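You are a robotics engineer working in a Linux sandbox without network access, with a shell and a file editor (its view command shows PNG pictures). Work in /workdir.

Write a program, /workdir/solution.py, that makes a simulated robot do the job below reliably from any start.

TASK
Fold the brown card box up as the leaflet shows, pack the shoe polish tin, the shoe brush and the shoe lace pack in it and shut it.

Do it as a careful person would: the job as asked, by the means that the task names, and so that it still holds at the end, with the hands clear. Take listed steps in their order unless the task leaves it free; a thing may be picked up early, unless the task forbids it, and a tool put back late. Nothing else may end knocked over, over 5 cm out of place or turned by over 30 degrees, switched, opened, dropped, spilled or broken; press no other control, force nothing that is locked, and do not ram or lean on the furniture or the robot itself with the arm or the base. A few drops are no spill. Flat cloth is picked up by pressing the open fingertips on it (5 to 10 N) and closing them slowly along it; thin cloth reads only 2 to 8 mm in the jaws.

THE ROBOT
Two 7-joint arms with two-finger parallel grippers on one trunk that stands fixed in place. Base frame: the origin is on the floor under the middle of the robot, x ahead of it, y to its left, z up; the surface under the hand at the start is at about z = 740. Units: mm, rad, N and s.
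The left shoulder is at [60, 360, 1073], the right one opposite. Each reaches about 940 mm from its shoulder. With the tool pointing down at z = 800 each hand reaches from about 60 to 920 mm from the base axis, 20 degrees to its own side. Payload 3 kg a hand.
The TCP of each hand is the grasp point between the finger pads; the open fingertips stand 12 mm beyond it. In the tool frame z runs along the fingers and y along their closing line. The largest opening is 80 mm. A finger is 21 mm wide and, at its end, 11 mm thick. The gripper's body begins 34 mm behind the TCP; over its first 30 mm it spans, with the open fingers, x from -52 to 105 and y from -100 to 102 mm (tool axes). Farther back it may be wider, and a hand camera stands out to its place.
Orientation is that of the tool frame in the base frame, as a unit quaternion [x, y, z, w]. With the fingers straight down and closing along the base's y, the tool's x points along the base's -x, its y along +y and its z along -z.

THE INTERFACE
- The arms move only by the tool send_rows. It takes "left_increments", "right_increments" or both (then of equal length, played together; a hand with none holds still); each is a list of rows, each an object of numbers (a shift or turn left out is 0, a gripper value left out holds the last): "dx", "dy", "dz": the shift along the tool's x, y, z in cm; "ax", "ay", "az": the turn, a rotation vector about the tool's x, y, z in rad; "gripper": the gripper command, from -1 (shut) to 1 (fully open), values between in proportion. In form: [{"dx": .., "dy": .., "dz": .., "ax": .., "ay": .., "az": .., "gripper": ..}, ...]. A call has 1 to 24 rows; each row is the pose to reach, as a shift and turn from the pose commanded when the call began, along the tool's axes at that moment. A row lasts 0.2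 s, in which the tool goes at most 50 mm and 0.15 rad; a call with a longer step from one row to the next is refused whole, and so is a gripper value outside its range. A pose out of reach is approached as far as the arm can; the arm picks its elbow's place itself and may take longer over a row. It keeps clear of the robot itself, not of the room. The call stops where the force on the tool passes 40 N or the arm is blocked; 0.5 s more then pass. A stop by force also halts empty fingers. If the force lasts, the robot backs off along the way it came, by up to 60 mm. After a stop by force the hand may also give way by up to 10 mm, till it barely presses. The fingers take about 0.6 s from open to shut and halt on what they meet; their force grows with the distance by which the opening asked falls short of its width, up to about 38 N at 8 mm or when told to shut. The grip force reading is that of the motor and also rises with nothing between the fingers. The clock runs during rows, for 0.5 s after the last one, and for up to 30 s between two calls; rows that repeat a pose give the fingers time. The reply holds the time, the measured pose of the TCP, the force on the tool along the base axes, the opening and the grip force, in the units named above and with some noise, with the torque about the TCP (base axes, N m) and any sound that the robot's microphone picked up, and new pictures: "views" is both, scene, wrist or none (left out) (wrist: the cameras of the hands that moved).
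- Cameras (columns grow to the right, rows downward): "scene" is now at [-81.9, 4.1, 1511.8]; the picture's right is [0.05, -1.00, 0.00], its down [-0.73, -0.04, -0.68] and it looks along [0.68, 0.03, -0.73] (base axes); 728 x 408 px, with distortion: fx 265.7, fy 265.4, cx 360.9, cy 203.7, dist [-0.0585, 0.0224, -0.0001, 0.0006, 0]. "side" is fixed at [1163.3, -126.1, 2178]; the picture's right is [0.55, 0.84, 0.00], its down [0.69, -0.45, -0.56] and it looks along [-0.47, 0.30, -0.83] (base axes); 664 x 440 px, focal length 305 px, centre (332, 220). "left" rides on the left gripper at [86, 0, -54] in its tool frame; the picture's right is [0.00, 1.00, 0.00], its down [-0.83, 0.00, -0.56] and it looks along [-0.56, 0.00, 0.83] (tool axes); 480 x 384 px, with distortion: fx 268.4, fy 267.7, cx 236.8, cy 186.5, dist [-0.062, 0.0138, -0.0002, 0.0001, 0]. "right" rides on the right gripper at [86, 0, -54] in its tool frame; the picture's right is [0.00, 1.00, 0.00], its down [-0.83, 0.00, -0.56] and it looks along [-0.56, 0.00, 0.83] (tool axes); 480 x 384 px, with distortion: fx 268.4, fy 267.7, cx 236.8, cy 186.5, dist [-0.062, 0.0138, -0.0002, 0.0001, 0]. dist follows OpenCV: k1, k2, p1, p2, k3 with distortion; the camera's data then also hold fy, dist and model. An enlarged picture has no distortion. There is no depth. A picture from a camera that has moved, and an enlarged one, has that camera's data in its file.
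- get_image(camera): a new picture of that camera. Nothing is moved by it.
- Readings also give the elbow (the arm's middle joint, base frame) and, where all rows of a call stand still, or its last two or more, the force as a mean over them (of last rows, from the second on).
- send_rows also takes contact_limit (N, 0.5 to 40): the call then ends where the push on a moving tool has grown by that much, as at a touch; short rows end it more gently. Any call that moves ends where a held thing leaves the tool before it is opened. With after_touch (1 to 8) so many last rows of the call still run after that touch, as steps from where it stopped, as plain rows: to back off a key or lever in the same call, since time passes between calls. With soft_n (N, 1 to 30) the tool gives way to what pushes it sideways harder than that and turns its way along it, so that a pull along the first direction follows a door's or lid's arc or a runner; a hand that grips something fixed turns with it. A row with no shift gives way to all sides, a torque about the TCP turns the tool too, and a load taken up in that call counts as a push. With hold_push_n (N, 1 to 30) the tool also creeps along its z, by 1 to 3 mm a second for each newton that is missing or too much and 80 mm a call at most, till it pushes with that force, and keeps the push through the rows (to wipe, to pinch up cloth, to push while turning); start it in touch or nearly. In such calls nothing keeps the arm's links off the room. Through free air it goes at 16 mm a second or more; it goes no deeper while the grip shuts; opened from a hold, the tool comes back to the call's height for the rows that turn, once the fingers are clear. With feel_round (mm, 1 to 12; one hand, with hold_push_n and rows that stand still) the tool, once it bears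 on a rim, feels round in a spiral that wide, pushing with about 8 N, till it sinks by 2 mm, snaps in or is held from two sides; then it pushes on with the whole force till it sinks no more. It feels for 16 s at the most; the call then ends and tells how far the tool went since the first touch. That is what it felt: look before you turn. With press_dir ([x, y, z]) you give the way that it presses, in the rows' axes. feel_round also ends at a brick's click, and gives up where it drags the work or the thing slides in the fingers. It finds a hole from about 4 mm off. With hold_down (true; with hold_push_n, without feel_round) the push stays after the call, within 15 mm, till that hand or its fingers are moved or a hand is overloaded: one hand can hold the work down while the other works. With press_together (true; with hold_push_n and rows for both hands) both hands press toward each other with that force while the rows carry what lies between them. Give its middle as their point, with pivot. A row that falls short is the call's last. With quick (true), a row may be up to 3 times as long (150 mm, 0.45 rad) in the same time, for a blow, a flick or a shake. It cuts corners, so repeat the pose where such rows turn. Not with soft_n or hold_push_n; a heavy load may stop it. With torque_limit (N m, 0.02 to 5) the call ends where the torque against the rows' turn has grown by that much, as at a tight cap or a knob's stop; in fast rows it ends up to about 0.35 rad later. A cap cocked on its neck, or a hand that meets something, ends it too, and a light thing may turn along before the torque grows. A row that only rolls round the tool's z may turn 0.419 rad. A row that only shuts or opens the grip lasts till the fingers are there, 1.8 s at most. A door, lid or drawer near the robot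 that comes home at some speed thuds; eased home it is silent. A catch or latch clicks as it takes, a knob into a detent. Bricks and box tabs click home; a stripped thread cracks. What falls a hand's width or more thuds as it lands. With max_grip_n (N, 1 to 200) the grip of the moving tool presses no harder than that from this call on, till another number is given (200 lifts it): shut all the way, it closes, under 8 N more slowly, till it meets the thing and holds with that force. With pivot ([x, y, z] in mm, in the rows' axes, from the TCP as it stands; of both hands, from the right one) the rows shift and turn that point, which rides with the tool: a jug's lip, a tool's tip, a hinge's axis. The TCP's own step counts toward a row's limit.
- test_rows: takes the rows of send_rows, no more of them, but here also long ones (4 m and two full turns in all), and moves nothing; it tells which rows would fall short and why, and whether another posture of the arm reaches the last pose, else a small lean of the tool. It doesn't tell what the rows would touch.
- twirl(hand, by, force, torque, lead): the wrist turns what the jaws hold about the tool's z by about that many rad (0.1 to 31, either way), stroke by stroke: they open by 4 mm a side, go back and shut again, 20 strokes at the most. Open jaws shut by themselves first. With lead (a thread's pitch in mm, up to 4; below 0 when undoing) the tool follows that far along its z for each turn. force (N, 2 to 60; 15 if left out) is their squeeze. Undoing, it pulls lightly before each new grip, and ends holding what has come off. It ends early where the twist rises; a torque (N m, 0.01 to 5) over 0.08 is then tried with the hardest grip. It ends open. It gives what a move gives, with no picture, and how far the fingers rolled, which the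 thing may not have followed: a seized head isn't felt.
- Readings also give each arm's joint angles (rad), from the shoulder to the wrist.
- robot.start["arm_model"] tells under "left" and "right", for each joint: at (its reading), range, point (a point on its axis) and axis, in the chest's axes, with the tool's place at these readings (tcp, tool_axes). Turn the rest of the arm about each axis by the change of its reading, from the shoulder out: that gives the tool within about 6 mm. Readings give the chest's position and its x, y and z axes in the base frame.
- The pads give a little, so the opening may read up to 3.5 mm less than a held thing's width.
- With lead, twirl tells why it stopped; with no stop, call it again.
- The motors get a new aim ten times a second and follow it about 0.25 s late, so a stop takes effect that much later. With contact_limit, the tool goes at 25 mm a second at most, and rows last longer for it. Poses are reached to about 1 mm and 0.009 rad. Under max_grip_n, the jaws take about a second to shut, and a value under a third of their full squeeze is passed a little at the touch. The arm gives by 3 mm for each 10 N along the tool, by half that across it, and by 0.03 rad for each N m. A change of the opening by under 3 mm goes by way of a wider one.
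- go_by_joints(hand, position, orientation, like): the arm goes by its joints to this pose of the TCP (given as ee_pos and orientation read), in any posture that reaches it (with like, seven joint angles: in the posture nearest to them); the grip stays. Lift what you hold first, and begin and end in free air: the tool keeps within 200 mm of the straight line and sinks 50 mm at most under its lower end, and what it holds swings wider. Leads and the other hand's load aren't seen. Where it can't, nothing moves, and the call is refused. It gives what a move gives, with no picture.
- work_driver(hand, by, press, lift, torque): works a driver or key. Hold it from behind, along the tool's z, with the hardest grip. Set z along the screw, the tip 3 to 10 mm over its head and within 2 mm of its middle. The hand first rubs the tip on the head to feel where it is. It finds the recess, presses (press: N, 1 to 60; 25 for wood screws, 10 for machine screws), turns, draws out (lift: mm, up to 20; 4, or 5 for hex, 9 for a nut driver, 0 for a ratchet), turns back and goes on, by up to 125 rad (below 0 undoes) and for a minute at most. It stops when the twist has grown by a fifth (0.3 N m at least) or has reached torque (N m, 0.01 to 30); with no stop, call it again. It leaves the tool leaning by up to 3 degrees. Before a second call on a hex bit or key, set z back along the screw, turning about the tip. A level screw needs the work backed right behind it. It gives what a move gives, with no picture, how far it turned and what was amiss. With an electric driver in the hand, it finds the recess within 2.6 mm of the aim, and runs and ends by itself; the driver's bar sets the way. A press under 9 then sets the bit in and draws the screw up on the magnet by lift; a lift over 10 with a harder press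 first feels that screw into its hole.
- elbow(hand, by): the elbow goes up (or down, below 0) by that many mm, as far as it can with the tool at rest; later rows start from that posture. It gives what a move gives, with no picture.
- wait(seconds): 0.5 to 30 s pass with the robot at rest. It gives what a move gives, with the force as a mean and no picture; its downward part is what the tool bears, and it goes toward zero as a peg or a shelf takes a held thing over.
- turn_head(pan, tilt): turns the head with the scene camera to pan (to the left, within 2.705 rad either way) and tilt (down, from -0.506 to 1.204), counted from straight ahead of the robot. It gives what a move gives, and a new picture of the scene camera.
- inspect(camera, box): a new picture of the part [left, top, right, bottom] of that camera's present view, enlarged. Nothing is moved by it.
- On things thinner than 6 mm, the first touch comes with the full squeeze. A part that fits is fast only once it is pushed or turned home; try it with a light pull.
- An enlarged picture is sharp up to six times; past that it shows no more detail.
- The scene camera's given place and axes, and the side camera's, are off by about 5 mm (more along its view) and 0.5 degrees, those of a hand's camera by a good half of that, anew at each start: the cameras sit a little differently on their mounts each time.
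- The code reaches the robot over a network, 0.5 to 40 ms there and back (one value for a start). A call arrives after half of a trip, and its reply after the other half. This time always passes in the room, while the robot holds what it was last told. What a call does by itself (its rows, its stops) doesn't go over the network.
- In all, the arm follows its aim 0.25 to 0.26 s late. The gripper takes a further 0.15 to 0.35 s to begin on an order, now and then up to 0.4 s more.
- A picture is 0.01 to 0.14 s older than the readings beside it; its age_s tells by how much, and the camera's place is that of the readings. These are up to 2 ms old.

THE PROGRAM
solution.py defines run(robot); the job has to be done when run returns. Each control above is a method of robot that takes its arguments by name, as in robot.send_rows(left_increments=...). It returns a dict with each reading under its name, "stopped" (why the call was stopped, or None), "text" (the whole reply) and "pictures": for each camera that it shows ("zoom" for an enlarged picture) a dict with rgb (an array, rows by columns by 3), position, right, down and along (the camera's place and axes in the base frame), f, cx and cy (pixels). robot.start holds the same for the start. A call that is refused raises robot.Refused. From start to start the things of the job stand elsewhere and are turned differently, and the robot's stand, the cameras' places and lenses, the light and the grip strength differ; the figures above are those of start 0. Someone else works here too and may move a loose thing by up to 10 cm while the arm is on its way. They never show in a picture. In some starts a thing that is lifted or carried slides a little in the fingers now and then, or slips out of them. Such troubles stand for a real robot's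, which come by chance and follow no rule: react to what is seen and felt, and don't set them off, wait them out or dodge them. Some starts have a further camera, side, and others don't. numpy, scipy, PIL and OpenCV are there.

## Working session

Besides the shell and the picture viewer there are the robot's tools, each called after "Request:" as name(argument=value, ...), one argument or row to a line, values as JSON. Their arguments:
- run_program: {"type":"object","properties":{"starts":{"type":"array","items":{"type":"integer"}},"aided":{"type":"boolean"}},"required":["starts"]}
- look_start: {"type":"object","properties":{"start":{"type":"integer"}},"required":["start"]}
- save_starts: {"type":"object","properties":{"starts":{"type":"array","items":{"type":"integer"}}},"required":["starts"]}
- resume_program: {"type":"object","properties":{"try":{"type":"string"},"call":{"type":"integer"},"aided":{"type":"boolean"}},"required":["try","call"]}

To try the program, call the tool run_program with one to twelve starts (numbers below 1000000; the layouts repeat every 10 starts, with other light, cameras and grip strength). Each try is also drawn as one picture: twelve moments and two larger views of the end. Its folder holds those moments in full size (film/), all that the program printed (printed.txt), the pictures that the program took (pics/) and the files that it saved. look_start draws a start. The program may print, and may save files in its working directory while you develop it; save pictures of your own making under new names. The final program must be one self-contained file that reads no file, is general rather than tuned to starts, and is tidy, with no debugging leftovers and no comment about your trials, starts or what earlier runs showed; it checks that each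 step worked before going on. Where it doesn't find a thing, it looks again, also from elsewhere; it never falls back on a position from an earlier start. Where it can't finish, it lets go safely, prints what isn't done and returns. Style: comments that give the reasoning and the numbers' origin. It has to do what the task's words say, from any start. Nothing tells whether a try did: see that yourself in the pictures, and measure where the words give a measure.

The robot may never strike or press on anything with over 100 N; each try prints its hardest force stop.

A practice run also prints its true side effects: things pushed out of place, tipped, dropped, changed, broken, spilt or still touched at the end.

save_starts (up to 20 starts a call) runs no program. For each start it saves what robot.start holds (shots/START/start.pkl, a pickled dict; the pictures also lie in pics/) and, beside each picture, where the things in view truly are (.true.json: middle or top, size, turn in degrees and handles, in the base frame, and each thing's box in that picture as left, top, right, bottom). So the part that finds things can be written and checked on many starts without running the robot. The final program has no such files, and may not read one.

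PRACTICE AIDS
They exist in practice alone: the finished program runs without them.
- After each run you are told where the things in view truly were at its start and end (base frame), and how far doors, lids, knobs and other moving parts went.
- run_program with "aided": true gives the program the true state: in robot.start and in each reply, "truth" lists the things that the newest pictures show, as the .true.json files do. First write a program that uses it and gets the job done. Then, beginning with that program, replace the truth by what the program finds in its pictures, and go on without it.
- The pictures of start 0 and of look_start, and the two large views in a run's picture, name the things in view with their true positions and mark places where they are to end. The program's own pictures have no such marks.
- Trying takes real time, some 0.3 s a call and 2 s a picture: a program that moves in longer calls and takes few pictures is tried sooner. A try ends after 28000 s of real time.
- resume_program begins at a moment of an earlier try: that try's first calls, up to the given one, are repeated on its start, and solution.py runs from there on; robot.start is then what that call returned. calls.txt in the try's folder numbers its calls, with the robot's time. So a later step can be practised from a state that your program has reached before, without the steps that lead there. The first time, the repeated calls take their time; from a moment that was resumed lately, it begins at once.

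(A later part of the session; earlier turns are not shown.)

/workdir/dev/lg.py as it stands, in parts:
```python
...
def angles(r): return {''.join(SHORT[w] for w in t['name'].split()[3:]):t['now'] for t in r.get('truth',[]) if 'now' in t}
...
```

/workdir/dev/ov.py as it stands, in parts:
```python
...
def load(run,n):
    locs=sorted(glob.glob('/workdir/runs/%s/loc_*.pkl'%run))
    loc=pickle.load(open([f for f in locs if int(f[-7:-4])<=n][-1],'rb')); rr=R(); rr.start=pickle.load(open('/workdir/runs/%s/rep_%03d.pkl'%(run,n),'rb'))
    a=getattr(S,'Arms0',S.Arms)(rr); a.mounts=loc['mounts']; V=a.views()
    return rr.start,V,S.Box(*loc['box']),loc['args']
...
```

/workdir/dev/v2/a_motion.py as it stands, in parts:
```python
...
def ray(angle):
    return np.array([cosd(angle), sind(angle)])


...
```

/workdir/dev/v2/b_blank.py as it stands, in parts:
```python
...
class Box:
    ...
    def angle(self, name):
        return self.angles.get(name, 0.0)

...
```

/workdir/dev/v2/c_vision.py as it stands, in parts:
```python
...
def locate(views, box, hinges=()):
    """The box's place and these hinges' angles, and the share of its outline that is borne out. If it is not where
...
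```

Request:
run_program(
  starts=[10,17,18,20,21,22,23,24],
  aided=true,
)

```text
start 10: the program ran to its end; ended at 641 s after 273 calls; force stops 0; side effects: none; picture: runs/063_start10/film.png
truly, at the start (base frame, mm): brown card box middle [659.0, 35.0, 741.0], turned -127.0 degrees; shoe polish tin middle [605.0, 292.0, 749.0], turned -121.0 degrees; brown card box inside top [662.0, 33.0, 742.0], turned -127.0 degrees; shoe brush middle [641.0, -268.0, 751.0], turned -54.0 degrees; shoe lace pack middle [736.0, -251.0, 749.0], turned -92.0 degrees; brown card box left front ear middle [660.0, 158.0, 741.0], turned to -0.0 degrees (shut 90.0, open 0.0); brown card box front wall middle [600.0, 80.0, 741.0], turned to 0.0 degrees (shut 90.0, open 0.0); brown card box right inner wall middle [561.0, -95.0, 741.0], turned to -0.0 degrees (shut 90.0, open 0.0); brown card box right wall top middle [578.0, -73.0, 741.0], turned to -0.0 degrees (shut 90.0, open 0.0); brown card box left outer wall middle [723.0, 121.0, 741.0], turned to -0.0 degrees (shut 90.0, open 0.0); brown card box left wall top middle [740.0, 144.0, 741.0], turned to -0.0 degrees (shut 90.0, open 0.0); brown card box right outer wall middle [595.0, -50.0, 741.0], turned to -0.0 degrees (shut 90.0, open 0.0); brown card box left inner wall middle [757.0, 166.0, 741.0], turned to -0.0 degrees (shut 90.0, open 0.0); brown card box right front ear middle [541.0, -1.0, 741.0], turned to -0.0 degrees (shut 90.0, open 0.0); brown card box right back ear middle [658.0, -88.0, 741.0], turned to 0.0 degrees (shut 90.0, open 0.0); brown card box left back ear middle [777.0, 71.0, 741.0], turned to 0.0 degrees (shut 90.0, open 0.0)
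truly, at the end (base frame, mm): brown card box middle [603.0, 21.0, 741.0], turned -89.0 degrees; shoe polish tin middle [604.0, 22.0, 751.0], turned -121.0 degrees; brown card box inside top [607.0, 21.0, 742.0], turned -89.0 degrees; shoe brush middle [605.0, 67.0, 753.0], turned -179.0 degrees; shoe lace pack middle [602.0, -21.0, 751.0], turned -179.0 degrees; brown card box right wall top middle [604.0, -58.0, 793.0], turned to 85.8 degrees (shut 90.0, open 0.0); brown card box right back ear middle [631.0, -57.0, 765.0], turned to 89.4 degrees (shut 90.0, open 0.0); brown card box right outer wall middle [604.0, -60.0, 767.0], turned to 89.5 degrees (shut 90.0, open 0.0); brown card box right inner wall middle [604.0, -55.0, 768.0], turned to 93.3 degrees (shut 90.0, open 0.0); brown card box right lid wing middle [603.0, -52.0, 772.0], turned to 88.9 degrees (shut 90.0, open 0.0); brown card box right front ear middle [574.0, -58.0, 767.0], turned to 89.4 degrees (shut 90.0, open 0.0); brown card box left wall top middle [602.0, 100.0, 793.0], turned to 89.6 degrees (shut 90.0, open 0.0); brown card box left outer wall middle [602.0, 102.0, 767.0], turned to 89.5 degrees (shut 90.0, open 0.0); brown card box left front ear middle [573.0, 100.0, 767.0], turned to 89.4 degrees (shut 90.0, open 0.0); brown card box left lid wing middle [602.0, 94.0, 772.0], turned to 88.8 degrees (shut 90.0, open 0.0); brown card box left inner wall middle [603.0, 97.0, 768.0], turned to 89.6 degrees (shut 90.0, open 0.0)
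truly, parts that move: brown card box left front ear turns from 90 (shut) to 0 (open) degrees: -0 at the start, -1.8 to 157.6 on the way, 89.4 at the end; brown card box front wall turns from 90 (shut) to 0 (open) degrees: 0 at the start, 0 to 138.2 on the way, 85.2 at the end; brown card box right inner wall turns from 90 (shut) to 0 (open) degrees: -0 at the start, -0 to 114.5 on the way, 93.3 at the end; brown card box right wall top turns from 90 (shut) to 0 (open) degrees: -0 at the start, -0.5 to 87.5 on the way, 85.8 at the end; brown card box left outer wall turns from 90 (shut) to 0 (open) degrees: -0 at the start, -2.4 to 90.7 on the way, 89.5 at the end; brown card box left wall top turns from 90 (shut) to 0 (open) degrees: -0 at the start, -0.3 to 92.2 on the way, 89.6 at the end; brown card box right outer wall turns from 90 (shut) to 0 (open) degrees: -0 at the start, -2.1 to 91 on the way, 89.5 at the end; brown card box left inner wall turns from 90 (shut) to 0 (open) degrees: -0 at the start, -0 to 108.5 on the way, 89.6 at the end
The box is folded, packed and shut.

start 17: the program ran to its end; ended at 627 s after 270 calls; force stops 0; side effects: none; picture: runs/063_start17/film.png
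truly, at the start (base frame, mm): brown card box middle [633.0, -49.0, 741.0], turned -105.0 degrees; shoe polish tin middle [669.0, 330.0, 749.0], turned -91.0 degrees; brown card box inside top [637.0, -50.0, 742.0], turned -105.0 degrees; shoe brush middle [623.0, -312.0, 751.0], turned -101.0 degrees; shoe lace pack middle [736.0, -328.0, 749.0], turned -91.0 degrees; brown card box right inner wall middle [592.0, -206.0, 741.0], turned to -0.0 degrees (shut 90.0, open 0.0); brown card box right wall top middle [599.0, -180.0, 741.0], turned to -0.0 degrees (shut 90.0, open 0.0); brown card box right outer wall middle [606.0, -152.0, 741.0], turned to -0.0 degrees (shut 90.0, open 0.0); brown card box right back ear middle [679.0, -163.0, 741.0], turned to 0.0 degrees (shut 90.0, open 0.0); brown card box right front ear middle [538.0, -126.0, 741.0], turned to -0.0 degrees (shut 90.0, open 0.0); brown card box left inner wall middle [674.0, 109.0, 741.0], turned to -0.0 degrees (shut 90.0, open 0.0); brown card box right lid wing middle [754.0, -175.0, 741.0], turned to 0.0 degrees (shut 90.0, open 0.0); brown card box left wall top middle [667.0, 82.0, 741.0], turned to -0.0 degrees (shut 90.0, open 0.0); brown card box left outer wall middle [660.0, 55.0, 741.0], turned to -0.0 degrees (shut 90.0, open 0.0); brown card box left front ear middle [588.0, 66.0, 741.0], turned to -0.0 degrees (shut 90.0, open 0.0); brown card box back wall middle [705.0, -67.0, 741.0], turned to -0.0 degrees (shut 90.0, open 0.0)
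truly, at the end (base frame, mm): brown card box middle [593.0, 9.0, 741.0], turned -89.0 degrees; shoe polish tin middle [592.0, 9.0, 751.0], turned -91.0 degrees; brown card box inside top [597.0, 9.0, 742.0], turned -89.0 degrees; shoe brush middle [595.0, 55.0, 753.0], turned -179.0 degrees; shoe lace pack middle [592.0, -35.0, 751.0], turned -178.0 degrees; brown card box right wall top middle [594.0, -70.0, 793.0], turned to 85.7 degrees (shut 90.0, open 0.0); brown card box right back ear middle [621.0, -69.0, 765.0], turned to 89.4 degrees (shut 90.0, open 0.0); brown card box right outer wall middle [594.0, -72.0, 767.0], turned to 89.5 degrees (shut 90.0, open 0.0); brown card box right inner wall middle [594.0, -67.0, 768.0], turned to 93.5 degrees (shut 90.0, open 0.0); brown card box right lid wing middle [594.0, -64.0, 772.0], turned to 90.2 degrees (shut 90.0, open 0.0); brown card box right front ear middle [565.0, -70.0, 767.0], turned to 89.4 degrees (shut 90.0, open 0.0); brown card box left wall top middle [591.0, 88.0, 793.0], turned to 89.7 degrees (shut 90.0, open 0.0); brown card box left outer wall middle [591.0, 90.0, 767.0], turned to 89.5 degrees (shut 90.0, open 0.0); brown card box left front ear middle [562.0, 87.0, 767.0], turned to 89.4 degrees (shut 90.0, open 0.0); brown card box left lid wing middle [591.0, 82.0, 772.0], turned to 88.8 degrees (shut 90.0, open 0.0); brown card box left inner wall middle [591.0, 85.0, 768.0], turned to 89.5 degrees (shut 90.0, open 0.0)
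truly, parts that move: brown card box right inner wall turns from 90 (shut) to 0 (open) degrees: -0 at the start, -0 to 116.4 on the way, 93.5 at the end; brown card box right wall top turns from 90 (shut) to 0 (open) degrees: -0 at the start, -0.5 to 88 on the way, 85.7 at the end; brown card box right outer wall turns from 90 (shut) to 0 (open) degrees: -0 at the start, -2 to 91.1 on the way, 89.5 at the end; brown card box right back ear turns from 90 (shut) to 0 (open) degrees: 0 at the start, -1.1 to 152.4 on the way, 89.4 at the end; brown card box right front ear turns from 90 (shut) to 0 (open) degrees: -0 at the start, -3.4 to 156.9 on the way, 89.4 at the end; brown card box left inner wall turns from 90 (shut) to 0 (open) degrees: -0 at the start, -0 to 108.1 on the way, 89.5 at the end; brown card box right lid wing turns from 90 (shut) to 0 (open) degrees: 0 at the start, 0 to 152.8 on the way, 90.2 at the end; brown card box left wall top turns from 90 (shut) to 0 (open) degrees: -0 at the start, -0.2 to 92.1 on the way, 89.7 at the end
The box is folded, packed and shut.

start 18: the program ran to its end; ended at 606 s after 264 calls; force stops 0; side effects: none; picture: runs/063_start18/film.png
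truly, at the start (base frame, mm): brown card box middle [655.0, -27.0, 741.0], turned -118.0 degrees; shoe polish tin middle [656.0, 278.0, 749.0], turned -76.0 degrees; brown card box inside top [658.0, -29.0, 742.0], turned -118.0 degrees; shoe brush middle [648.0, -281.0, 751.0], turned -78.0 degrees; shoe lace pack middle [722.0, -268.0, 749.0], turned -69.0 degrees; brown card box right inner wall middle [578.0, -171.0, 741.0], turned to -0.0 degrees (shut 90.0, open 0.0); brown card box left front ear middle [638.0, 95.0, 741.0], turned to -0.0 degrees (shut 90.0, open 0.0); brown card box right wall top middle [591.0, -146.0, 741.0], turned to -0.0 degrees (shut 90.0, open 0.0); brown card box right back ear middle [672.0, -149.0, 741.0], turned to 0.0 degrees (shut 90.0, open 0.0); brown card box front wall middle [589.0, 8.0, 741.0], turned to 0.0 degrees (shut 90.0, open 0.0); brown card box right outer wall middle [604.0, -121.0, 741.0], turned to -0.0 degrees (shut 90.0, open 0.0); brown card box right lid wing middle [743.0, -178.0, 741.0], turned to 0.0 degrees (shut 90.0, open 0.0); brown card box left outer wall middle [705.0, 67.0, 741.0], turned to -0.0 degrees (shut 90.0, open 0.0); brown card box left wall top middle [719.0, 92.0, 741.0], turned to -0.0 degrees (shut 90.0, open 0.0); brown card box right front ear middle [544.0, -80.0, 741.0], turned to -0.0 degrees (shut 90.0, open 0.0); brown card box left inner wall middle [732.0, 117.0, 741.0], turned to -0.0 degrees (shut 90.0, open 0.0)
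truly, at the end (base frame, mm): brown card box middle [589.0, 9.0, 741.0], turned -90.0 degrees; shoe polish tin middle [587.0, 11.0, 751.0], turned -77.0 degrees; brown card box inside top [593.0, 9.0, 742.0], turned -90.0 degrees; shoe brush middle [591.0, 53.0, 753.0], turned -180.0 degrees; shoe lace pack middle [586.0, -34.0, 751.0], turned 176.0 degrees; brown card box right wall top middle [590.0, -69.0, 793.0], turned to 85.4 degrees (shut 90.0, open 0.0); brown card box right back ear middle [617.0, -69.0, 765.0], turned to 89.4 degrees (shut 90.0, open 0.0); brown card box right outer wall middle [590.0, -72.0, 767.0], turned to 89.5 degrees (shut 90.0, open 0.0); brown card box right inner wall middle [590.0, -67.0, 768.0], turned to 93.8 degrees (shut 90.0, open 0.0); brown card box right lid wing middle [589.0, -64.0, 772.0], turned to 88.9 degrees (shut 90.0, open 0.0); brown card box right front ear middle [560.0, -69.0, 767.0], turned to 89.4 degrees (shut 90.0, open 0.0); brown card box left wall top middle [589.0, 88.0, 793.0], turned to 89.0 degrees (shut 90.0, open 0.0); brown card box left outer wall middle [589.0, 90.0, 767.0], turned to 89.5 degrees (shut 90.0, open 0.0); brown card box left front ear middle [559.0, 88.0, 767.0], turned to 89.4 degrees (shut 90.0, open 0.0); brown card box left lid wing middle [589.0, 82.0, 772.0], turned to 88.8 degrees (shut 90.0, open 0.0); brown card box left inner wall middle [589.0, 85.0, 768.0], turned to 90.2 degrees (shut 90.0, open 0.0)
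truly, parts that move: brown card box right inner wall turns from 90 (shut) to 0 (open) degrees: -0 at the start, -0 to 114 on the way, 93.8 at the end; brown card box left front ear turns from 90 (shut) to 0 (open) degrees: -0 at the start, -4.3 to 157 on the way, 89.4 at the end; brown card box right wall top turns from 90 (shut) to 0 (open) degrees: -0 at the start, -0.4 to 88 on the way, 85.4 at the end; brown card box right back ear turns from 90 (shut) to 0 (open) degrees: 0 at the start, -1.2 to 153.3 on the way, 89.4 at the end; brown card box front wall turns from 90 (shut) to 0 (open) degrees: 0 at the start, 0 to 139.7 on the way, 85.6 at the end; brown card box right outer wall turns from 90 (shut) to 0 (open) degrees: -0 at the start, -2 to 91 on the way, 89.5 at the end; brown card box right lid wing turns from 90 (shut) to 0 (open) degrees: 0 at the start, 0 to 157.9 on the way, 88.9 at the end; brown card box left outer wall turns from 90 (shut) to 0 (open) degrees: -0 at the start, -2.5 to 90.7 on the way, 89.5 at the end
The box is folded, packed and shut.

start 20: the program ran to its end; ended at 600 s after 260 calls; force stops 0; side effects: none; picture: runs/063_start20/film.png
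truly, at the start (base frame, mm): brown card box middle [659.0, 35.0, 741.0], turned -127.0 degrees; shoe polish tin middle [605.0, 292.0, 749.0], turned -121.0 degrees; brown card box inside top [662.0, 33.0, 742.0], turned -127.0 degrees; shoe brush middle [641.0, -268.0, 751.0], turned -54.0 degrees; shoe lace pack middle [736.0, -251.0, 749.0], turned -92.0 degrees; brown card box right inner wall middle [561.0, -95.0, 741.0], turned to -0.0 degrees (shut 90.0, open 0.0); brown card box right wall top middle [578.0, -73.0, 741.0], turned to -0.0 degrees (shut 90.0, open 0.0); brown card box right back ear middle [658.0, -88.0, 741.0], turned to 0.0 degrees (shut 90.0, open 0.0); brown card box right outer wall middle [595.0, -50.0, 741.0], turned to -0.0 degrees (shut 90.0, open 0.0); brown card box right lid wing middle [723.0, -127.0, 741.0], turned to 0.0 degrees (shut 90.0, open 0.0); brown card box right front ear middle [541.0, -1.0, 741.0], turned to -0.0 degrees (shut 90.0, open 0.0); brown card box front wall middle [600.0, 80.0, 741.0], turned to 0.0 degrees (shut 90.0, open 0.0); brown card box left front ear middle [660.0, 158.0, 741.0], turned to -0.0 degrees (shut 90.0, open 0.0); brown card box back wall middle [719.0, -10.0, 741.0], turned to -0.0 degrees (shut 90.0, open 0.0); brown card box left outer wall middle [723.0, 121.0, 741.0], turned to -0.0 degrees (shut 90.0, open 0.0); brown card box lid middle [777.0, -53.0, 741.0], turned to -0.0 degrees (shut 90.0, open 0.0)
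truly, at the end (base frame, mm): brown card box middle [595.0, 19.0, 741.0], turned -89.0 degrees; shoe polish tin middle [593.0, 19.0, 751.0], turned -120.0 degrees; brown card box inside top [599.0, 19.0, 742.0], turned -89.0 degrees; shoe brush middle [595.0, 68.0, 753.0], turned -180.0 degrees; shoe lace pack middle [594.0, -24.0, 751.0], turned -179.0 degrees; brown card box right wall top middle [596.0, -60.0, 793.0], turned to 87.4 degrees (shut 90.0, open 0.0); brown card box right back ear middle [624.0, -59.0, 765.0], turned to 89.4 degrees (shut 90.0, open 0.0); brown card box right outer wall middle [597.0, -62.0, 767.0], turned to 89.5 degrees (shut 90.0, open 0.0); brown card box right inner wall middle [596.0, -57.0, 768.0], turned to 91.8 degrees (shut 90.0, open 0.0); brown card box right lid wing middle [596.0, -54.0, 772.0], turned to 88.8 degrees (shut 90.0, open 0.0); brown card box right front ear middle [567.0, -60.0, 767.0], turned to 89.4 degrees (shut 90.0, open 0.0); brown card box left wall top middle [594.0, 98.0, 793.0], turned to 89.8 degrees (shut 90.0, open 0.0); brown card box left outer wall middle [594.0, 100.0, 767.0], turned to 89.5 degrees (shut 90.0, open 0.0); brown card box left front ear middle [565.0, 97.0, 767.0], turned to 89.4 degrees (shut 90.0, open 0.0); brown card box left lid wing middle [594.0, 92.0, 772.0], turned to 89.4 degrees (shut 90.0, open 0.0); brown card box left inner wall middle [594.0, 95.0, 768.0], turned to 89.4 degrees (shut 90.0, open 0.0)
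truly, parts that move: brown card box right inner wall turns from 90 (shut) to 0 (open) degrees: -0 at the start, -0 to 109 on the way, 91.8 at the end; brown card box right wall top turns from 90 (shut) to 0 (open) degrees: -0 at the start, -0.5 to 88.2 on the way, 87.4 at the end; brown card box right back ear turns from 90 (shut) to 0 (open) degrees: 0 at the start, -1.1 to 153.9 on the way, 89.4 at the end; brown card box right outer wall turns from 90 (shut) to 0 (open) degrees: -0 at the start, -1.8 to 90.7 on the way, 89.5 at the end; brown card box right lid wing turns from 90 (shut) to 0 (open) degrees: 0 at the start, 0 to 151.3 on the way, 88.8 at the end; brown card box right front ear turns from 90 (shut) to 0 (open) degrees: -0 at the start, -2.9 to 157 on the way, 89.4 at the end; brown card box front wall turns from 90 (shut) to 0 (open) degrees: 0 at the start, 0 to 138.9 on the way, 84.9 at the end; brown card box left front ear turns from 90 (shut) to 0 (open) degrees: -0 at the start, -2.9 to 154.9 on the way, 89.4 at the end
The box is folded, packed and shut.

start 21: the program ran to its end; ended at 594 s after 254 calls; force stops 0; side effects: none; picture: runs/063_start21/film.png
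truly, at the start (base frame, mm): brown card box middle [640.0, 74.0, 741.0], turned -71.0 degrees; shoe polish tin middle [625.0, 293.0, 749.0], turned -71.0 degrees; brown card box inside top [644.0, 75.0, 742.0], turned -71.0 degrees; shoe brush middle [624.0, -272.0, 751.0], turned -96.0 degrees; shoe lace pack middle [733.0, -318.0, 749.0], turned -86.0 degrees; brown card box left inner wall middle [588.0, 228.0, 741.0], turned to -0.0 degrees (shut 90.0, open 0.0); brown card box left wall top middle [597.0, 202.0, 741.0], turned to -0.0 degrees (shut 90.0, open 0.0); brown card box left back ear middle [678.0, 191.0, 741.0], turned to 0.0 degrees (shut 90.0, open 0.0); brown card box left outer wall middle [606.0, 175.0, 741.0], turned to -0.0 degrees (shut 90.0, open 0.0); brown card box left lid wing middle [753.0, 208.0, 741.0], turned to 0.0 degrees (shut 90.0, open 0.0); brown card box right front ear middle [603.0, -44.0, 741.0], turned to -0.0 degrees (shut 90.0, open 0.0); brown card box left front ear middle [540.0, 145.0, 741.0], turned to -0.0 degrees (shut 90.0, open 0.0); brown card box right inner wall middle [692.0, -81.0, 741.0], turned to -0.0 degrees (shut 90.0, open 0.0); brown card box back wall middle [711.0, 97.0, 741.0], turned to -0.0 degrees (shut 90.0, open 0.0); brown card box right wall top middle [684.0, -55.0, 741.0], turned to -0.0 degrees (shut 90.0, open 0.0); brown card box right outer wall middle [675.0, -28.0, 741.0], turned to -0.0 degrees (shut 90.0, open 0.0)
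truly, at the end (base frame, mm): brown card box middle [587.0, -11.0, 741.0], turned -89.0 degrees; shoe polish tin middle [586.0, -8.0, 751.0], turned -73.0 degrees; brown card box inside top [591.0, -11.0, 742.0], turned -89.0 degrees; shoe brush middle [587.0, 37.0, 753.0], turned -178.0 degrees; shoe lace pack middle [586.0, -58.0, 751.0], turned -179.0 degrees; brown card box right wall top middle [588.0, -90.0, 793.0], turned to 85.6 degrees (shut 90.0, open 0.0); brown card box right back ear middle [616.0, -89.0, 765.0], turned to 89.4 degrees (shut 90.0, open 0.0); brown card box right outer wall middle [588.0, -92.0, 767.0], turned to 89.5 degrees (shut 90.0, open 0.0); brown card box right lid wing middle [589.0, -84.0, 772.0], turned to 88.8 degrees (shut 90.0, open 0.0); brown card box right inner wall middle [588.0, -87.0, 768.0], turned to 93.6 degrees (shut 90.0, open 0.0); brown card box left wall top middle [586.0, 68.0, 793.0], turned to 89.5 degrees (shut 90.0, open 0.0); brown card box right front ear middle [559.0, -90.0, 767.0], turned to 89.4 degrees (shut 90.0, open 0.0); brown card box left outer wall middle [586.0, 70.0, 767.0], turned to 89.5 degrees (shut 90.0, open 0.0); brown card box left front ear middle [556.0, 67.0, 767.0], turned to 89.4 degrees (shut 90.0, open 0.0); brown card box left lid wing middle [587.0, 62.0, 772.0], turned to 88.8 degrees (shut 90.0, open 0.0); brown card box left inner wall middle [586.0, 65.0, 768.0], turned to 89.7 degrees (shut 90.0, open 0.0)
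truly, parts that move: brown card box left inner wall turns from 90 (shut) to 0 (open) degrees: -0 at the start, -0.1 to 103.8 on the way, 89.7 at the end; brown card box left wall top turns from 90 (shut) to 0 (open) degrees: -0 at the start, -0.5 to 92.1 on the way, 89.5 at the end; brown card box left back ear turns from 90 (shut) to 0 (open) degrees: 0 at the start, -3.8 to 150.6 on the way, 89.3 at the end; brown card box left outer wall turns from 90 (shut) to 0 (open) degrees: -0 at the start, -2.9 to 90.6 on the way, 89.5 at the end; brown card box left lid wing turns from 90 (shut) to 0 (open) degrees: 0 at the start, -1.3 to 165.2 on the way, 88.8 at the end; brown card box right front ear turns from 90 (shut) to 0 (open) degrees: -0 at the start, -4 to 154.8 on the way, 89.4 at the end; brown card box left front ear turns from 90 (shut) to 0 (open) degrees: -0 at the start, -4 to 158.2 on the way, 89.4 at the end; brown card box right inner wall turns from 90 (shut) to 0 (open) degrees: -0 at the start, -0 to 117.5 on the way, 93.6 at the end
The box is folded, packed and shut.

start 22: the program ran to its end; ended at 633 s after 277 calls; force stops 0; side effects: none; picture: runs/063_start22/film.png
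truly, at the start (base frame, mm): brown card box middle [638.0, 65.0, 741.0], turned -61.0 degrees; shoe polish tin middle [667.0, 319.0, 749.0], turned -68.0 degrees; brown card box inside top [642.0, 67.0, 742.0], turned -61.0 degrees; shoe brush middle [610.0, -318.0, 751.0], turned -91.0 degrees; shoe lace pack middle [732.0, -312.0, 749.0], turned -77.0 degrees; brown card box left wall top middle [572.0, 183.0, 741.0], turned to -0.0 degrees (shut 90.0, open 0.0); brown card box left outer wall middle [586.0, 158.0, 741.0], turned to -0.0 degrees (shut 90.0, open 0.0); brown card box left inner wall middle [558.0, 207.0, 741.0], turned to -0.0 degrees (shut 90.0, open 0.0); brown card box left back ear middle [653.0, 187.0, 741.0], turned to 0.0 degrees (shut 90.0, open 0.0); brown card box left front ear middle [526.0, 116.0, 741.0], turned to -0.0 degrees (shut 90.0, open 0.0); brown card box left lid wing middle [723.0, 218.0, 741.0], turned to 0.0 degrees (shut 90.0, open 0.0); brown card box back wall middle [703.0, 102.0, 741.0], turned to -0.0 degrees (shut 90.0, open 0.0); brown card box front wall middle [574.0, 29.0, 741.0], turned to 0.0 degrees (shut 90.0, open 0.0); brown card box lid middle [767.0, 138.0, 741.0], turned to -0.0 degrees (shut 90.0, open 0.0); brown card box tuck flap middle [828.0, 172.0, 741.0], turned to -0.0 degrees (shut 90.0, open 0.0); brown card box right front ear middle [623.0, -57.0, 741.0], turned to -0.0 degrees (shut 90.0, open 0.0)
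truly, at the end (base frame, mm): brown card box middle [591.0, 31.0, 741.0], turned -89.0 degrees; shoe polish tin middle [594.0, 31.0, 751.0], turned -69.0 degrees; brown card box inside top [595.0, 31.0, 742.0], turned -89.0 degrees; shoe brush middle [597.0, 79.0, 753.0], turned -179.0 degrees; shoe lace pack middle [589.0, -11.0, 751.0], turned -180.0 degrees; brown card box right wall top middle [592.0, -48.0, 793.0], turned to 85.4 degrees (shut 90.0, open 0.0); brown card box right back ear middle [621.0, -47.0, 766.0], turned to 89.4 degrees (shut 90.0, open 0.0); brown card box right outer wall middle [592.0, -50.0, 767.0], turned to 89.4 degrees (shut 90.0, open 0.0); brown card box right lid wing middle [595.0, -42.0, 772.0], turned to 88.8 degrees (shut 90.0, open 0.0); brown card box right inner wall middle [592.0, -45.0, 768.0], turned to 93.7 degrees (shut 90.0, open 0.0); brown card box right front ear middle [562.0, -48.0, 767.0], turned to 89.4 degrees (shut 90.0, open 0.0); brown card box left wall top middle [590.0, 110.0, 793.0], turned to 89.3 degrees (shut 90.0, open 0.0); brown card box left outer wall middle [590.0, 112.0, 767.0], turned to 89.4 degrees (shut 90.0, open 0.0); brown card box left front ear middle [561.0, 109.0, 767.0], turned to 89.4 degrees (shut 90.0, open 0.0); brown card box left lid wing middle [593.0, 104.0, 772.0], turned to 88.8 degrees (shut 90.0, open 0.0); brown card box left inner wall middle [590.0, 107.0, 768.0], turned to 89.9 degrees (shut 90.0, open 0.0)
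truly, parts that move: brown card box left wall top turns from 90 (shut) to 0 (open) degrees: -0 at the start, -0.4 to 91.5 on the way, 89.3 at the end; brown card box left outer wall turns from 90 (shut) to 0 (open) degrees: -0 at the start, -2.2 to 90.6 on the way, 89.4 at the end; brown card box left inner wall turns from 90 (shut) to 0 (open) degrees: -0 at the start, -0 to 107.3 on the way, 89.9 at the end; brown card box left back ear turns from 90 (shut) to 0 (open) degrees: 0 at the start, -4.1 to 152.9 on the way, 89.3 at the end; brown card box left front ear turns from 90 (shut) to 0 (open) degrees: -0 at the start, -3.9 to 156.2 on the way, 89.4 at the end; brown card box left lid wing turns from 90 (shut) to 0 (open) degrees: 0 at the start, -1.3 to 162.1 on the way, 88.8 at the end; brown card box back wall turns from 90 (shut) to 0 (open) degrees: -0 at the start, -0 to 88.1 on the way, 87.6 at the end; brown card box front wall turns from 90 (shut) to 0 (open) degrees: 0 at the start, 0 to 139.5 on the way, 85.6 at the end
The box is folded, packed and shut.

start 23: the program ran to its end; ended at 599 s after 256 calls; force stops 0; side effects: none; picture: runs/063_start23/film.png
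truly, at the start (base frame, mm): brown card box middle [647.0, 76.0, 741.0], turned -110.0 degrees; shoe polish tin middle [619.0, 326.0, 749.0], turned -111.0 degrees; brown card box inside top [651.0, 75.0, 742.0], turned -110.0 degrees; shoe brush middle [657.0, -292.0, 751.0], turned -103.0 degrees; shoe lace pack middle [726.0, -321.0, 749.0], turned -86.0 degrees; brown card box left inner wall middle [701.0, 230.0, 741.0], turned to -0.0 degrees (shut 90.0, open 0.0); brown card box left front ear middle [612.0, 194.0, 741.0], turned to -0.0 degrees (shut 90.0, open 0.0); brown card box left wall top middle [692.0, 204.0, 741.0], turned to -0.0 degrees (shut 90.0, open 0.0); brown card box left outer wall middle [683.0, 177.0, 741.0], turned to -0.0 degrees (shut 90.0, open 0.0); brown card box left back ear middle [749.0, 145.0, 741.0], turned to 0.0 degrees (shut 90.0, open 0.0); brown card box right inner wall middle [592.0, -77.0, 741.0], turned to -0.0 degrees (shut 90.0, open 0.0); brown card box front wall middle [577.0, 101.0, 741.0], turned to 0.0 degrees (shut 90.0, open 0.0); brown card box right wall top middle [602.0, -51.0, 741.0], turned to -0.0 degrees (shut 90.0, open 0.0); brown card box right back ear middle [682.0, -42.0, 741.0], turned to 0.0 degrees (shut 90.0, open 0.0); brown card box right outer wall middle [611.0, -25.0, 741.0], turned to -0.0 degrees (shut 90.0, open 0.0); brown card box right lid wing middle [757.0, -60.0, 741.0], turned to 0.0 degrees (shut 90.0, open 0.0)
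truly, at the end (base frame, mm): brown card box middle [586.0, -8.0, 741.0], turned -91.0 degrees; shoe polish tin middle [591.0, -7.0, 751.0], turned -112.0 degrees; brown card box inside top [590.0, -9.0, 742.0], turned -91.0 degrees; shoe brush middle [594.0, 37.0, 753.0], turned -175.0 degrees; shoe lace pack middle [587.0, -50.0, 751.0], turned -178.0 degrees; brown card box right wall top middle [584.0, -87.0, 793.0], turned to 85.9 degrees (shut 90.0, open 0.0); brown card box right back ear middle [612.0, -88.0, 765.0], turned to 89.4 degrees (shut 90.0, open 0.0); brown card box right outer wall middle [584.0, -89.0, 767.0], turned to 89.5 degrees (shut 90.0, open 0.0); brown card box right lid wing middle [586.0, -81.0, 772.0], turned to 89.4 degrees (shut 90.0, open 0.0); brown card box right inner wall middle [585.0, -84.0, 768.0], turned to 93.2 degrees (shut 90.0, open 0.0); brown card box right front ear middle [555.0, -86.0, 767.0], turned to 89.4 degrees (shut 90.0, open 0.0); brown card box left wall top middle [588.0, 70.0, 793.0], turned to 89.7 degrees (shut 90.0, open 0.0); brown card box left outer wall middle [589.0, 73.0, 767.0], turned to 89.5 degrees (shut 90.0, open 0.0); brown card box left front ear middle [559.0, 71.0, 767.0], turned to 89.4 degrees (shut 90.0, open 0.0); brown card box left lid wing middle [589.0, 64.0, 772.0], turned to 88.8 degrees (shut 90.0, open 0.0); brown card box left inner wall middle [588.0, 67.0, 768.0], turned to 89.5 degrees (shut 90.0, open 0.0)
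truly, parts that move: brown card box left inner wall turns from 90 (shut) to 0 (open) degrees: -0 at the start, -0 to 104.3 on the way, 89.5 at the end; brown card box left front ear turns from 90 (shut) to 0 (open) degrees: -0 at the start, -2.8 to 156.1 on the way, 89.4 at the end; brown card box left wall top turns from 90 (shut) to 0 (open) degrees: -0 at the start, -0.2 to 92.1 on the way, 89.7 at the end; brown card box left outer wall turns from 90 (shut) to 0 (open) degrees: -0 at the start, -2.1 to 90.7 on the way, 89.5 at the end; brown card box left back ear turns from 90 (shut) to 0 (open) degrees: 0 at the start, -4.1 to 152 on the way, 89.3 at the end; brown card box right inner wall turns from 90 (shut) to 0 (open) degrees: -0 at the start, -0 to 115.8 on the way, 93.2 at the end; brown card box front wall turns from 90 (shut) to 0 (open) degrees: 0 at the start, 0 to 138.8 on the way, 85.9 at the end; brown card box right wall top turns from 90 (shut) to 0 (open) degrees: -0 at the start, -0.3 to 87.9 on the way, 85.9 at the end
The box is folded, packed and shut.

start 24: the program ran to its end; ended at 587 s after 254 calls; force stops 0; side effects: none; picture: runs/063_start24/film.png
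truly, at the start (base frame, mm): brown card box middle [645.0, 62.0, 741.0], turned -66.0 degrees; shoe polish tin middle [640.0, 306.0, 749.0], turned -111.0 degrees; brown card box inside top [649.0, 63.0, 742.0], turned -66.0 degrees; shoe brush middle [627.0, -278.0, 751.0], turned -88.0 degrees; shoe lace pack middle [725.0, -288.0, 749.0], turned -90.0 degrees; brown card box left back ear middle [672.0, 182.0, 741.0], turned to 0.0 degrees (shut 90.0, open 0.0); brown card box left lid wing middle [745.0, 205.0, 741.0], turned to 0.0 degrees (shut 90.0, open 0.0); brown card box left outer wall middle [602.0, 160.0, 741.0], turned to -0.0 degrees (shut 90.0, open 0.0); brown card box left wall top middle [591.0, 186.0, 741.0], turned to -0.0 degrees (shut 90.0, open 0.0); brown card box left inner wall middle [580.0, 211.0, 741.0], turned to -0.0 degrees (shut 90.0, open 0.0); brown card box back wall middle [713.0, 91.0, 741.0], turned to -0.0 degrees (shut 90.0, open 0.0); brown card box lid middle [780.0, 121.0, 741.0], turned to -0.0 degrees (shut 90.0, open 0.0); brown card box left front ear middle [538.0, 123.0, 741.0], turned to -0.0 degrees (shut 90.0, open 0.0); brown card box tuck flap middle [845.0, 149.0, 741.0], turned to -0.0 degrees (shut 90.0, open 0.0); brown card box front wall middle [577.0, 32.0, 741.0], turned to 0.0 degrees (shut 90.0, open 0.0); brown card box right back ear middle [751.0, 0.0, 741.0], turned to 0.0 degrees (shut 90.0, open 0.0)
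truly, at the end (base frame, mm): brown card box middle [590.0, 9.0, 741.0], turned -88.0 degrees; shoe polish tin middle [596.0, 13.0, 751.0], turned -114.0 degrees; brown card box inside top [594.0, 9.0, 742.0], turned -88.0 degrees; shoe brush middle [595.0, 58.0, 753.0], turned -174.0 degrees; shoe lace pack middle [587.0, -32.0, 751.0], turned -178.0 degrees; brown card box right wall top middle [592.0, -70.0, 793.0], turned to 86.7 degrees (shut 90.0, open 0.0); brown card box right back ear middle [619.0, -69.0, 765.0], turned to 89.4 degrees (shut 90.0, open 0.0); brown card box right outer wall middle [592.0, -72.0, 767.0], turned to 89.5 degrees (shut 90.0, open 0.0); brown card box right inner wall middle [592.0, -67.0, 768.0], turned to 92.5 degrees (shut 90.0, open 0.0); brown card box right lid wing middle [592.0, -64.0, 772.0], turned to 88.9 degrees (shut 90.0, open 0.0); brown card box right front ear middle [563.0, -70.0, 767.0], turned to 89.4 degrees (shut 90.0, open 0.0); brown card box left wall top middle [587.0, 88.0, 793.0], turned to 89.4 degrees (shut 90.0, open 0.0); brown card box left outer wall middle [587.0, 90.0, 767.0], turned to 89.5 degrees (shut 90.0, open 0.0); brown card box left front ear middle [558.0, 87.0, 767.0], turned to 89.4 degrees (shut 90.0, open 0.0); brown card box left lid wing middle [587.0, 82.0, 772.0], turned to 88.8 degrees (shut 90.0, open 0.0); brown card box left inner wall middle [587.0, 85.0, 768.0], turned to 89.8 degrees (shut 90.0, open 0.0)
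truly, parts that move: brown card box left back ear turns from 90 (shut) to 0 (open) degrees: 0 at the start, -4 to 149.7 on the way, 89.3 at the end; brown card box left lid wing turns from 90 (shut) to 0 (open) degrees: 0 at the start, -1.7 to 162.9 on the way, 88.8 at the end; brown card box left outer wall turns from 90 (shut) to 0 (open) degrees: -0 at the start, -2.1 to 90.5 on the way, 89.5 at the end; brown card box left wall top turns from 90 (shut) to 0 (open) degrees: -0 at the start, -0.5 to 91.9 on the way, 89.4 at the end; brown card box left inner wall turns from 90 (shut) to 0 (open) degrees: -0 at the start, -0 to 107.8 on the way, 89.8 at the end; brown card box back wall turns from 90 (shut) to 0 (open) degrees: -0 at the start, -0 to 91.5 on the way, 91.4 at the end; brown card box lid turns from 90 (shut) to 0 (open) degrees: -0 at the start, -3.1 to 91.1 on the way, 91 at the end; brown card box left front ear turns from 90 (shut) to 0 (open) degrees: -0 at the start, -1.7 to 156.2 on the way, 89.4 at the end
The box is folded, packed and shut.
```

```bash
cd /workdir; for s in 10 17 18 20 21 22 23 24; do echo "== $s"; f=runs/063_start$s/dev.txt; grep "achieve:8" $f | grep LLidw | sed 's/.*\(q[01]\.[0-9]*\).*\(LLidw=[^ ]*\).*/\1 \2/'; grep is_shut $f | sed 's/.*\(q[01]\.[0-9]*\).*\( Lid=[^ ]*\).*/\1 \2/'; grep NOTE $f | cut -c1-150; done; python3 - <<'EOF'
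import sys; sys.path.insert(0,'/workdir/dev'); import lg, collections
for s in (10,17,18,20,21,22,23,24):
    L=lg.load('063_start%d'%s); C=collections.Counter()
    last={}
    for n,name,c,kw,r in L:
        for x in c[:3]:
            k=x.split(':')[0]
            if k in('drag','crease_back','raise_front','raise_back','turn_ears_in','raise_side','roll_over','latch','put_in','pick','nudge','slide','look','press_lid','carry_lid'): C[k]+=1; break
        for k,v in lg.angles(r).items(): last[k]=(n,v)
    print(s,dict(C),{k:last.get(k) for k in('bW','Lid','tuck')})
EOF
```

```text
== 10
q0.89 LLidw=89(87)
q0.87  Lid=87(?)
   NOTE 153 ['latch:14', 'l:1'] None ['heard: click']
   NOTE 181 ['latch:7', 'l:1'] None ['heard: click']
== 17
q0.89 LLidw=90(88)
q0.79  Lid=88(?)
   NOTE 138 ['latch:14', 'l:1'] None ['heard: click']
   NOTE 178 ['latch:7', 'l:1'] None ['heard: click']
== 18
q0.88 LLidw=89(87)
q0.71  Lid=93(?)
   NOTE 143 ['latch:14', 'roll_in:5'] None ['heard: click']
   NOTE 171 ['latch:7', 'roll_in:5'] None ['heard: click']
== 20
q0.88 LLidw=91(90)
q0.88  Lid=87(?)
   NOTE 139 ['latch:14', 'roll_in:5'] None ['heard: click']
   NOTE 167 ['latch:7', 'roll_in:5'] None ['heard: click']
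== 21
q0.89 LLidw=89(87)
q0.79  Lid=93(?)
   NOTE 134 ['latch:14', 'roll_in:5'] None ['heard: click']
   NOTE 162 ['latch:7', 'roll_in:5'] None ['heard: click']
== 22
q0.88 LLidw=88(86)
q0.87  Lid=87(?)
   NOTE 139 ['latch:14', 'roll_in:5'] None ['heard: click']
   NOTE 167 ['latch:7', 'roll_in:5'] None ['heard: click']
   NOTE 193 ['carry:2', 'put_in:14'] stopped in row 23 (right hand): the held thing left the tool; the commanded pose is now the measured one []
== 23
q0.89 LLidw=90(89)
q0.81  Lid=88(?)
   NOTE 136 ['latch:14', 'roll_in:5'] None ['heard: click']
   NOTE 164 ['latch:7', 'roll_in:5'] None ['heard: click']
== 24
q0.88 LLidw=87(86)
q0.86  Lid=88(?)
   NOTE 133 ['latch:14', 'roll_in:5'] None ['heard: click']
   NOTE 161 ['latch:7', 'roll_in:5'] None ['heard: click']
10 {'drag': 19, 'crease_back': 10, 'look': 13, 'raise_front': 9, 'raise_back': 21, 'turn_ears_in': 44, 'raise_side': 18, 'roll_over': 23, 'latch': 10, 'pick': 15, 'put_in': 16, 'carry_lid': 5, 'press_lid': 5} {'bW': (270, 91.4), 'Lid': (271, 91.1), 'tuck': (271, 88.4)}
17 {'drag': 14, 'crease_back': 10, 'look': 12, 'raise_front': 9, 'raise_back': 21, 'turn_ears_in': 44, 'raise_side': 18, 'roll_over': 23, 'latch': 13, 'pick': 15, 'put_in': 16, 'carry_lid': 5, 'press_lid': 5} {'bW': (268, 91.4), 'Lid': (268, 91.1), 'tuck': (268, 88.4)}
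18 {'drag': 19, 'crease_back': 10, 'look': 11, 'raise_front': 9, 'raise_back': 21, 'turn_ears_in': 44, 'raise_side': 18, 'roll_over': 16, 'latch': 13, 'pick': 15, 'put_in': 17, 'carry_lid': 5, 'press_lid': 5} {'bW': (261, 91.1), 'Lid': (262, 91.4), 'tuck': (262, 88.0)}
20 {'drag': 19, 'crease_back': 10, 'look': 11, 'raise_front': 9, 'raise_back': 21, 'turn_ears_in': 44, 'raise_side': 18, 'roll_over': 16, 'latch': 9, 'pick': 15, 'put_in': 16, 'carry_lid': 5, 'press_lid': 6} {'bW': (257, 91.5), 'Lid': (258, 91.0), 'tuck': (258, 88.4)}
21 {'drag': 13, 'crease_back': 10, 'look': 11, 'raise_front': 9, 'raise_back': 21, 'turn_ears_in': 44, 'raise_side': 18, 'roll_over': 16, 'latch': 10, 'pick': 15, 'put_in': 16, 'carry_lid': 5, 'press_lid': 5} {'bW': (252, 90.0), 'Lid': (252, 92.5), 'tuck': (252, 86.7)}
22 {'drag': 14, 'crease_back': 10, 'look': 12, 'raise_front': 9, 'raise_back': 21, 'turn_ears_in': 44, 'raise_side': 18, 'roll_over': 16, 'latch': 14, 'pick': 20, 'put_in': 19, 'slide': 6, 'carry_lid': 5, 'press_lid': 6} {'bW': (274, 87.6), 'Lid': (275, 94.9), 'tuck': (275, 84.1)}
23 {'drag': 14, 'crease_back': 10, 'look': 11, 'raise_front': 10, 'raise_back': 21, 'turn_ears_in': 44, 'raise_side': 18, 'roll_over': 16, 'latch': 10, 'pick': 15, 'put_in': 16, 'carry_lid': 5, 'press_lid': 5} {'bW': (254, 89.7), 'Lid': (254, 92.8), 'tuck': (254, 86.5)}
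24 {'drag': 14, 'crease_back': 10, 'look': 11, 'raise_front': 8, 'raise_back': 21, 'turn_ears_in': 44, 'raise_side': 18, 'roll_over': 16, 'latch': 9, 'pick': 15, 'put_in': 16, 'carry_lid': 5, 'press_lid': 6} {'bW': (252, 91.4), 'Lid': (252, 91.0), 'tuck': (252, 88.4)}
```

View /workdir/runs/063_start22/film.png

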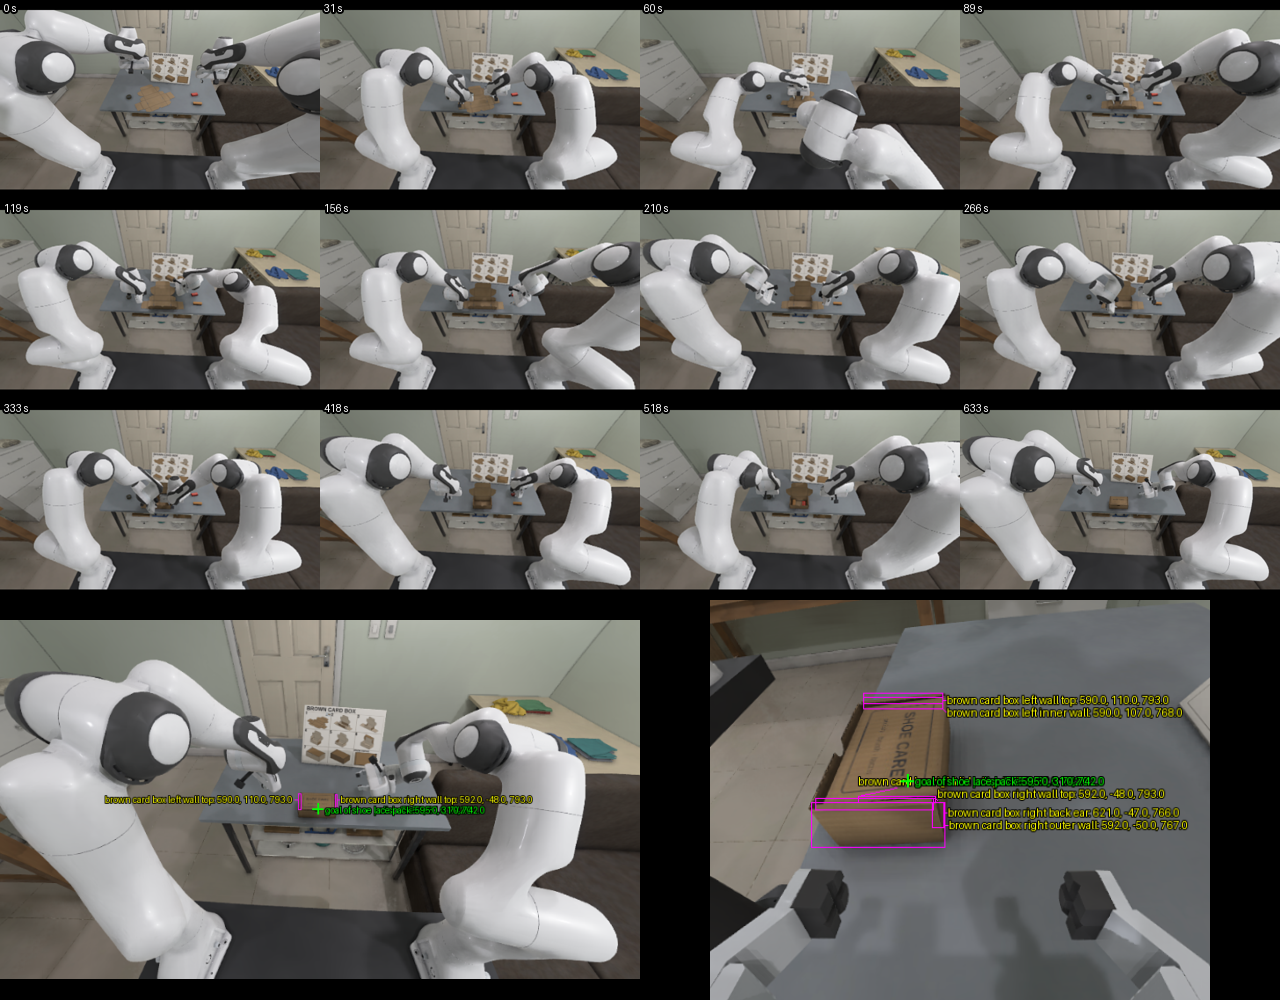

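```bash
cd /workdir && cat > /tmp/t5.py <<'EOF'
import sys; sys.path.insert(0,'/workdir/dev'); from ov import *; import lg,os
runs=['060_start16','062_start12','062_start14','062_start15','062_start19']+['063_start%d'%s for s in (10,17,18,20,21,22,23,24)]
for run in runs:
    L=lg.load(run); out=run+' '; k=0
    for n,name,c,kw,r in L:
        A=lg.angles(r)
        if c and c[0].startswith('side_look') and c[1].startswith('recentred'):
            rr,V,b,args=load(run,n); k+=1
            if k==1:
                f,s=S.locate(V,b,['right wing','tuck'])
                out+='q%.2f Rw%.0f(%.0f) tk%.0f(%.0f) |'%(s,f.angle('right wing'),A.get('RLidw',-1),f.angle('tuck'),A.get('tuck',-1))
        if c and c[0].startswith('carry_lid') and k==2 and all(x in A for x in('bW','Lid','tuck')):
            a=A['bW']; p=np.array([48.5,1])+52.5*S.ray(a)+95*S.ray(a+A['Lid'])+44*S.ray(a+A['Lid']+A['tuck'])
            out+=' %.0f/%.0f:%.0f,%.0f'%(a+A['Lid'],A['tuck'],*p)
    print(out)
EOF
python3 /tmp/t5.py; python3 - <<'EOF'
import sys; sys.path.insert(0,'/workdir/dev'); import lg, numpy as np
for s in (10,17,18,20,21,22,23,24):
    L=lg.load('063_start%d'%s); first={}; mx={}
    for n,name,c,kw,r in L:
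        if any(x.startswith('put_in') for x in c): break
        for t in r.get('truth',[]):
            if t['name'].startswith('shoe'):
                p=np.array(t['centre']); first.setdefault(t['name'],p); mx[t['name'][5:8]]=round(float(np.linalg.norm(p-first[t['name']])))
    print(s,mx,end='; ')
EOF
```

```text
060_start16 q0.80 Rw91(89) tk101(100) | 148/117:-34,60 158/113:-37,45 170/94:-48,26 182/86:-47,6
062_start12 q0.80 Rw89(86) tk101(100) | 147/120:-35,62 156/118:-37,47 169/98:-48,28 182/89:-47,6
062_start14 q0.80 Rw92(89) tk102(100) | 146/121:-34,63 156/117:-37,48 170/98:-48,26 182/89:-47,7
062_start15 q0.81 Rw89(89) tk102(102) | 147/118:-35,61 157/115:-38,47 170/97:-48,26 182/88:-47,6
062_start19 q0.72 Rw92(87) tk104(100) | 146/120:-34,63 156/118:-36,48 170/101:-46,27 182/88:-47,5
063_start10 q0.63 Rw79(89) tk94(99) | 147/116:-37,61 156/114:-39,48 170/97:-49,26 181/89:-47,7
063_start17 q0.78 Rw94(90) tk101(100) | 147/118:-34,61 156/115:-37,48 169/98:-48,28 181/90:-47,7
063_start18 q0.74 Rw88(89) tk100(99) | 147/117:-35,62 156/114:-38,48 170/97:-48,26 182/88:-47,5
063_start20 q0.82 Rw91(88) tk102(102) | 147/119:-35,61 157/116:-38,47 170/97:-49,27 182/89:-47,6
063_start21 q0.74 Rw84(85) tk99(100) | 147/118:-34,62 157/115:-37,47 171/95:-48,25 182/87:-47,5
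063_start22 q0.84 Rw88(88) tk100(99) | 148/113:-37,61 157/110:-40,47 169/94:-48,28 181/86:-47,8
063_start23 q0.74 Rw80(89) tk105(101) | 147/116:-35,62 157/113:-38,47 170/96:-48,27 182/87:-47,6
063_start24 q0.84 Rw86(88) tk101(100) | 146/120:-34,62 157/118:-37,47 169/98:-49,28 181/90:-47,8
10 {'pol': 0, 'bru': 0, 'lac': 0}; 17 {'pol': 0, 'bru': 0, 'lac': 1}; 18 {'pol': 0, 'bru': 0, 'lac': 1}; 20 {'pol': 0, 'bru': 0, 'lac': 0}; 21 {'pol': 0, 'bru': 0, 'lac': 1}; 22 {'pol': 0, 'bru': 0, 'lac': 1}; 23 {'pol': 0, 'bru': 0, 'lac': 0}; 24 {'pol': 0, 'bru': 0, 'lac': 0}; 
```

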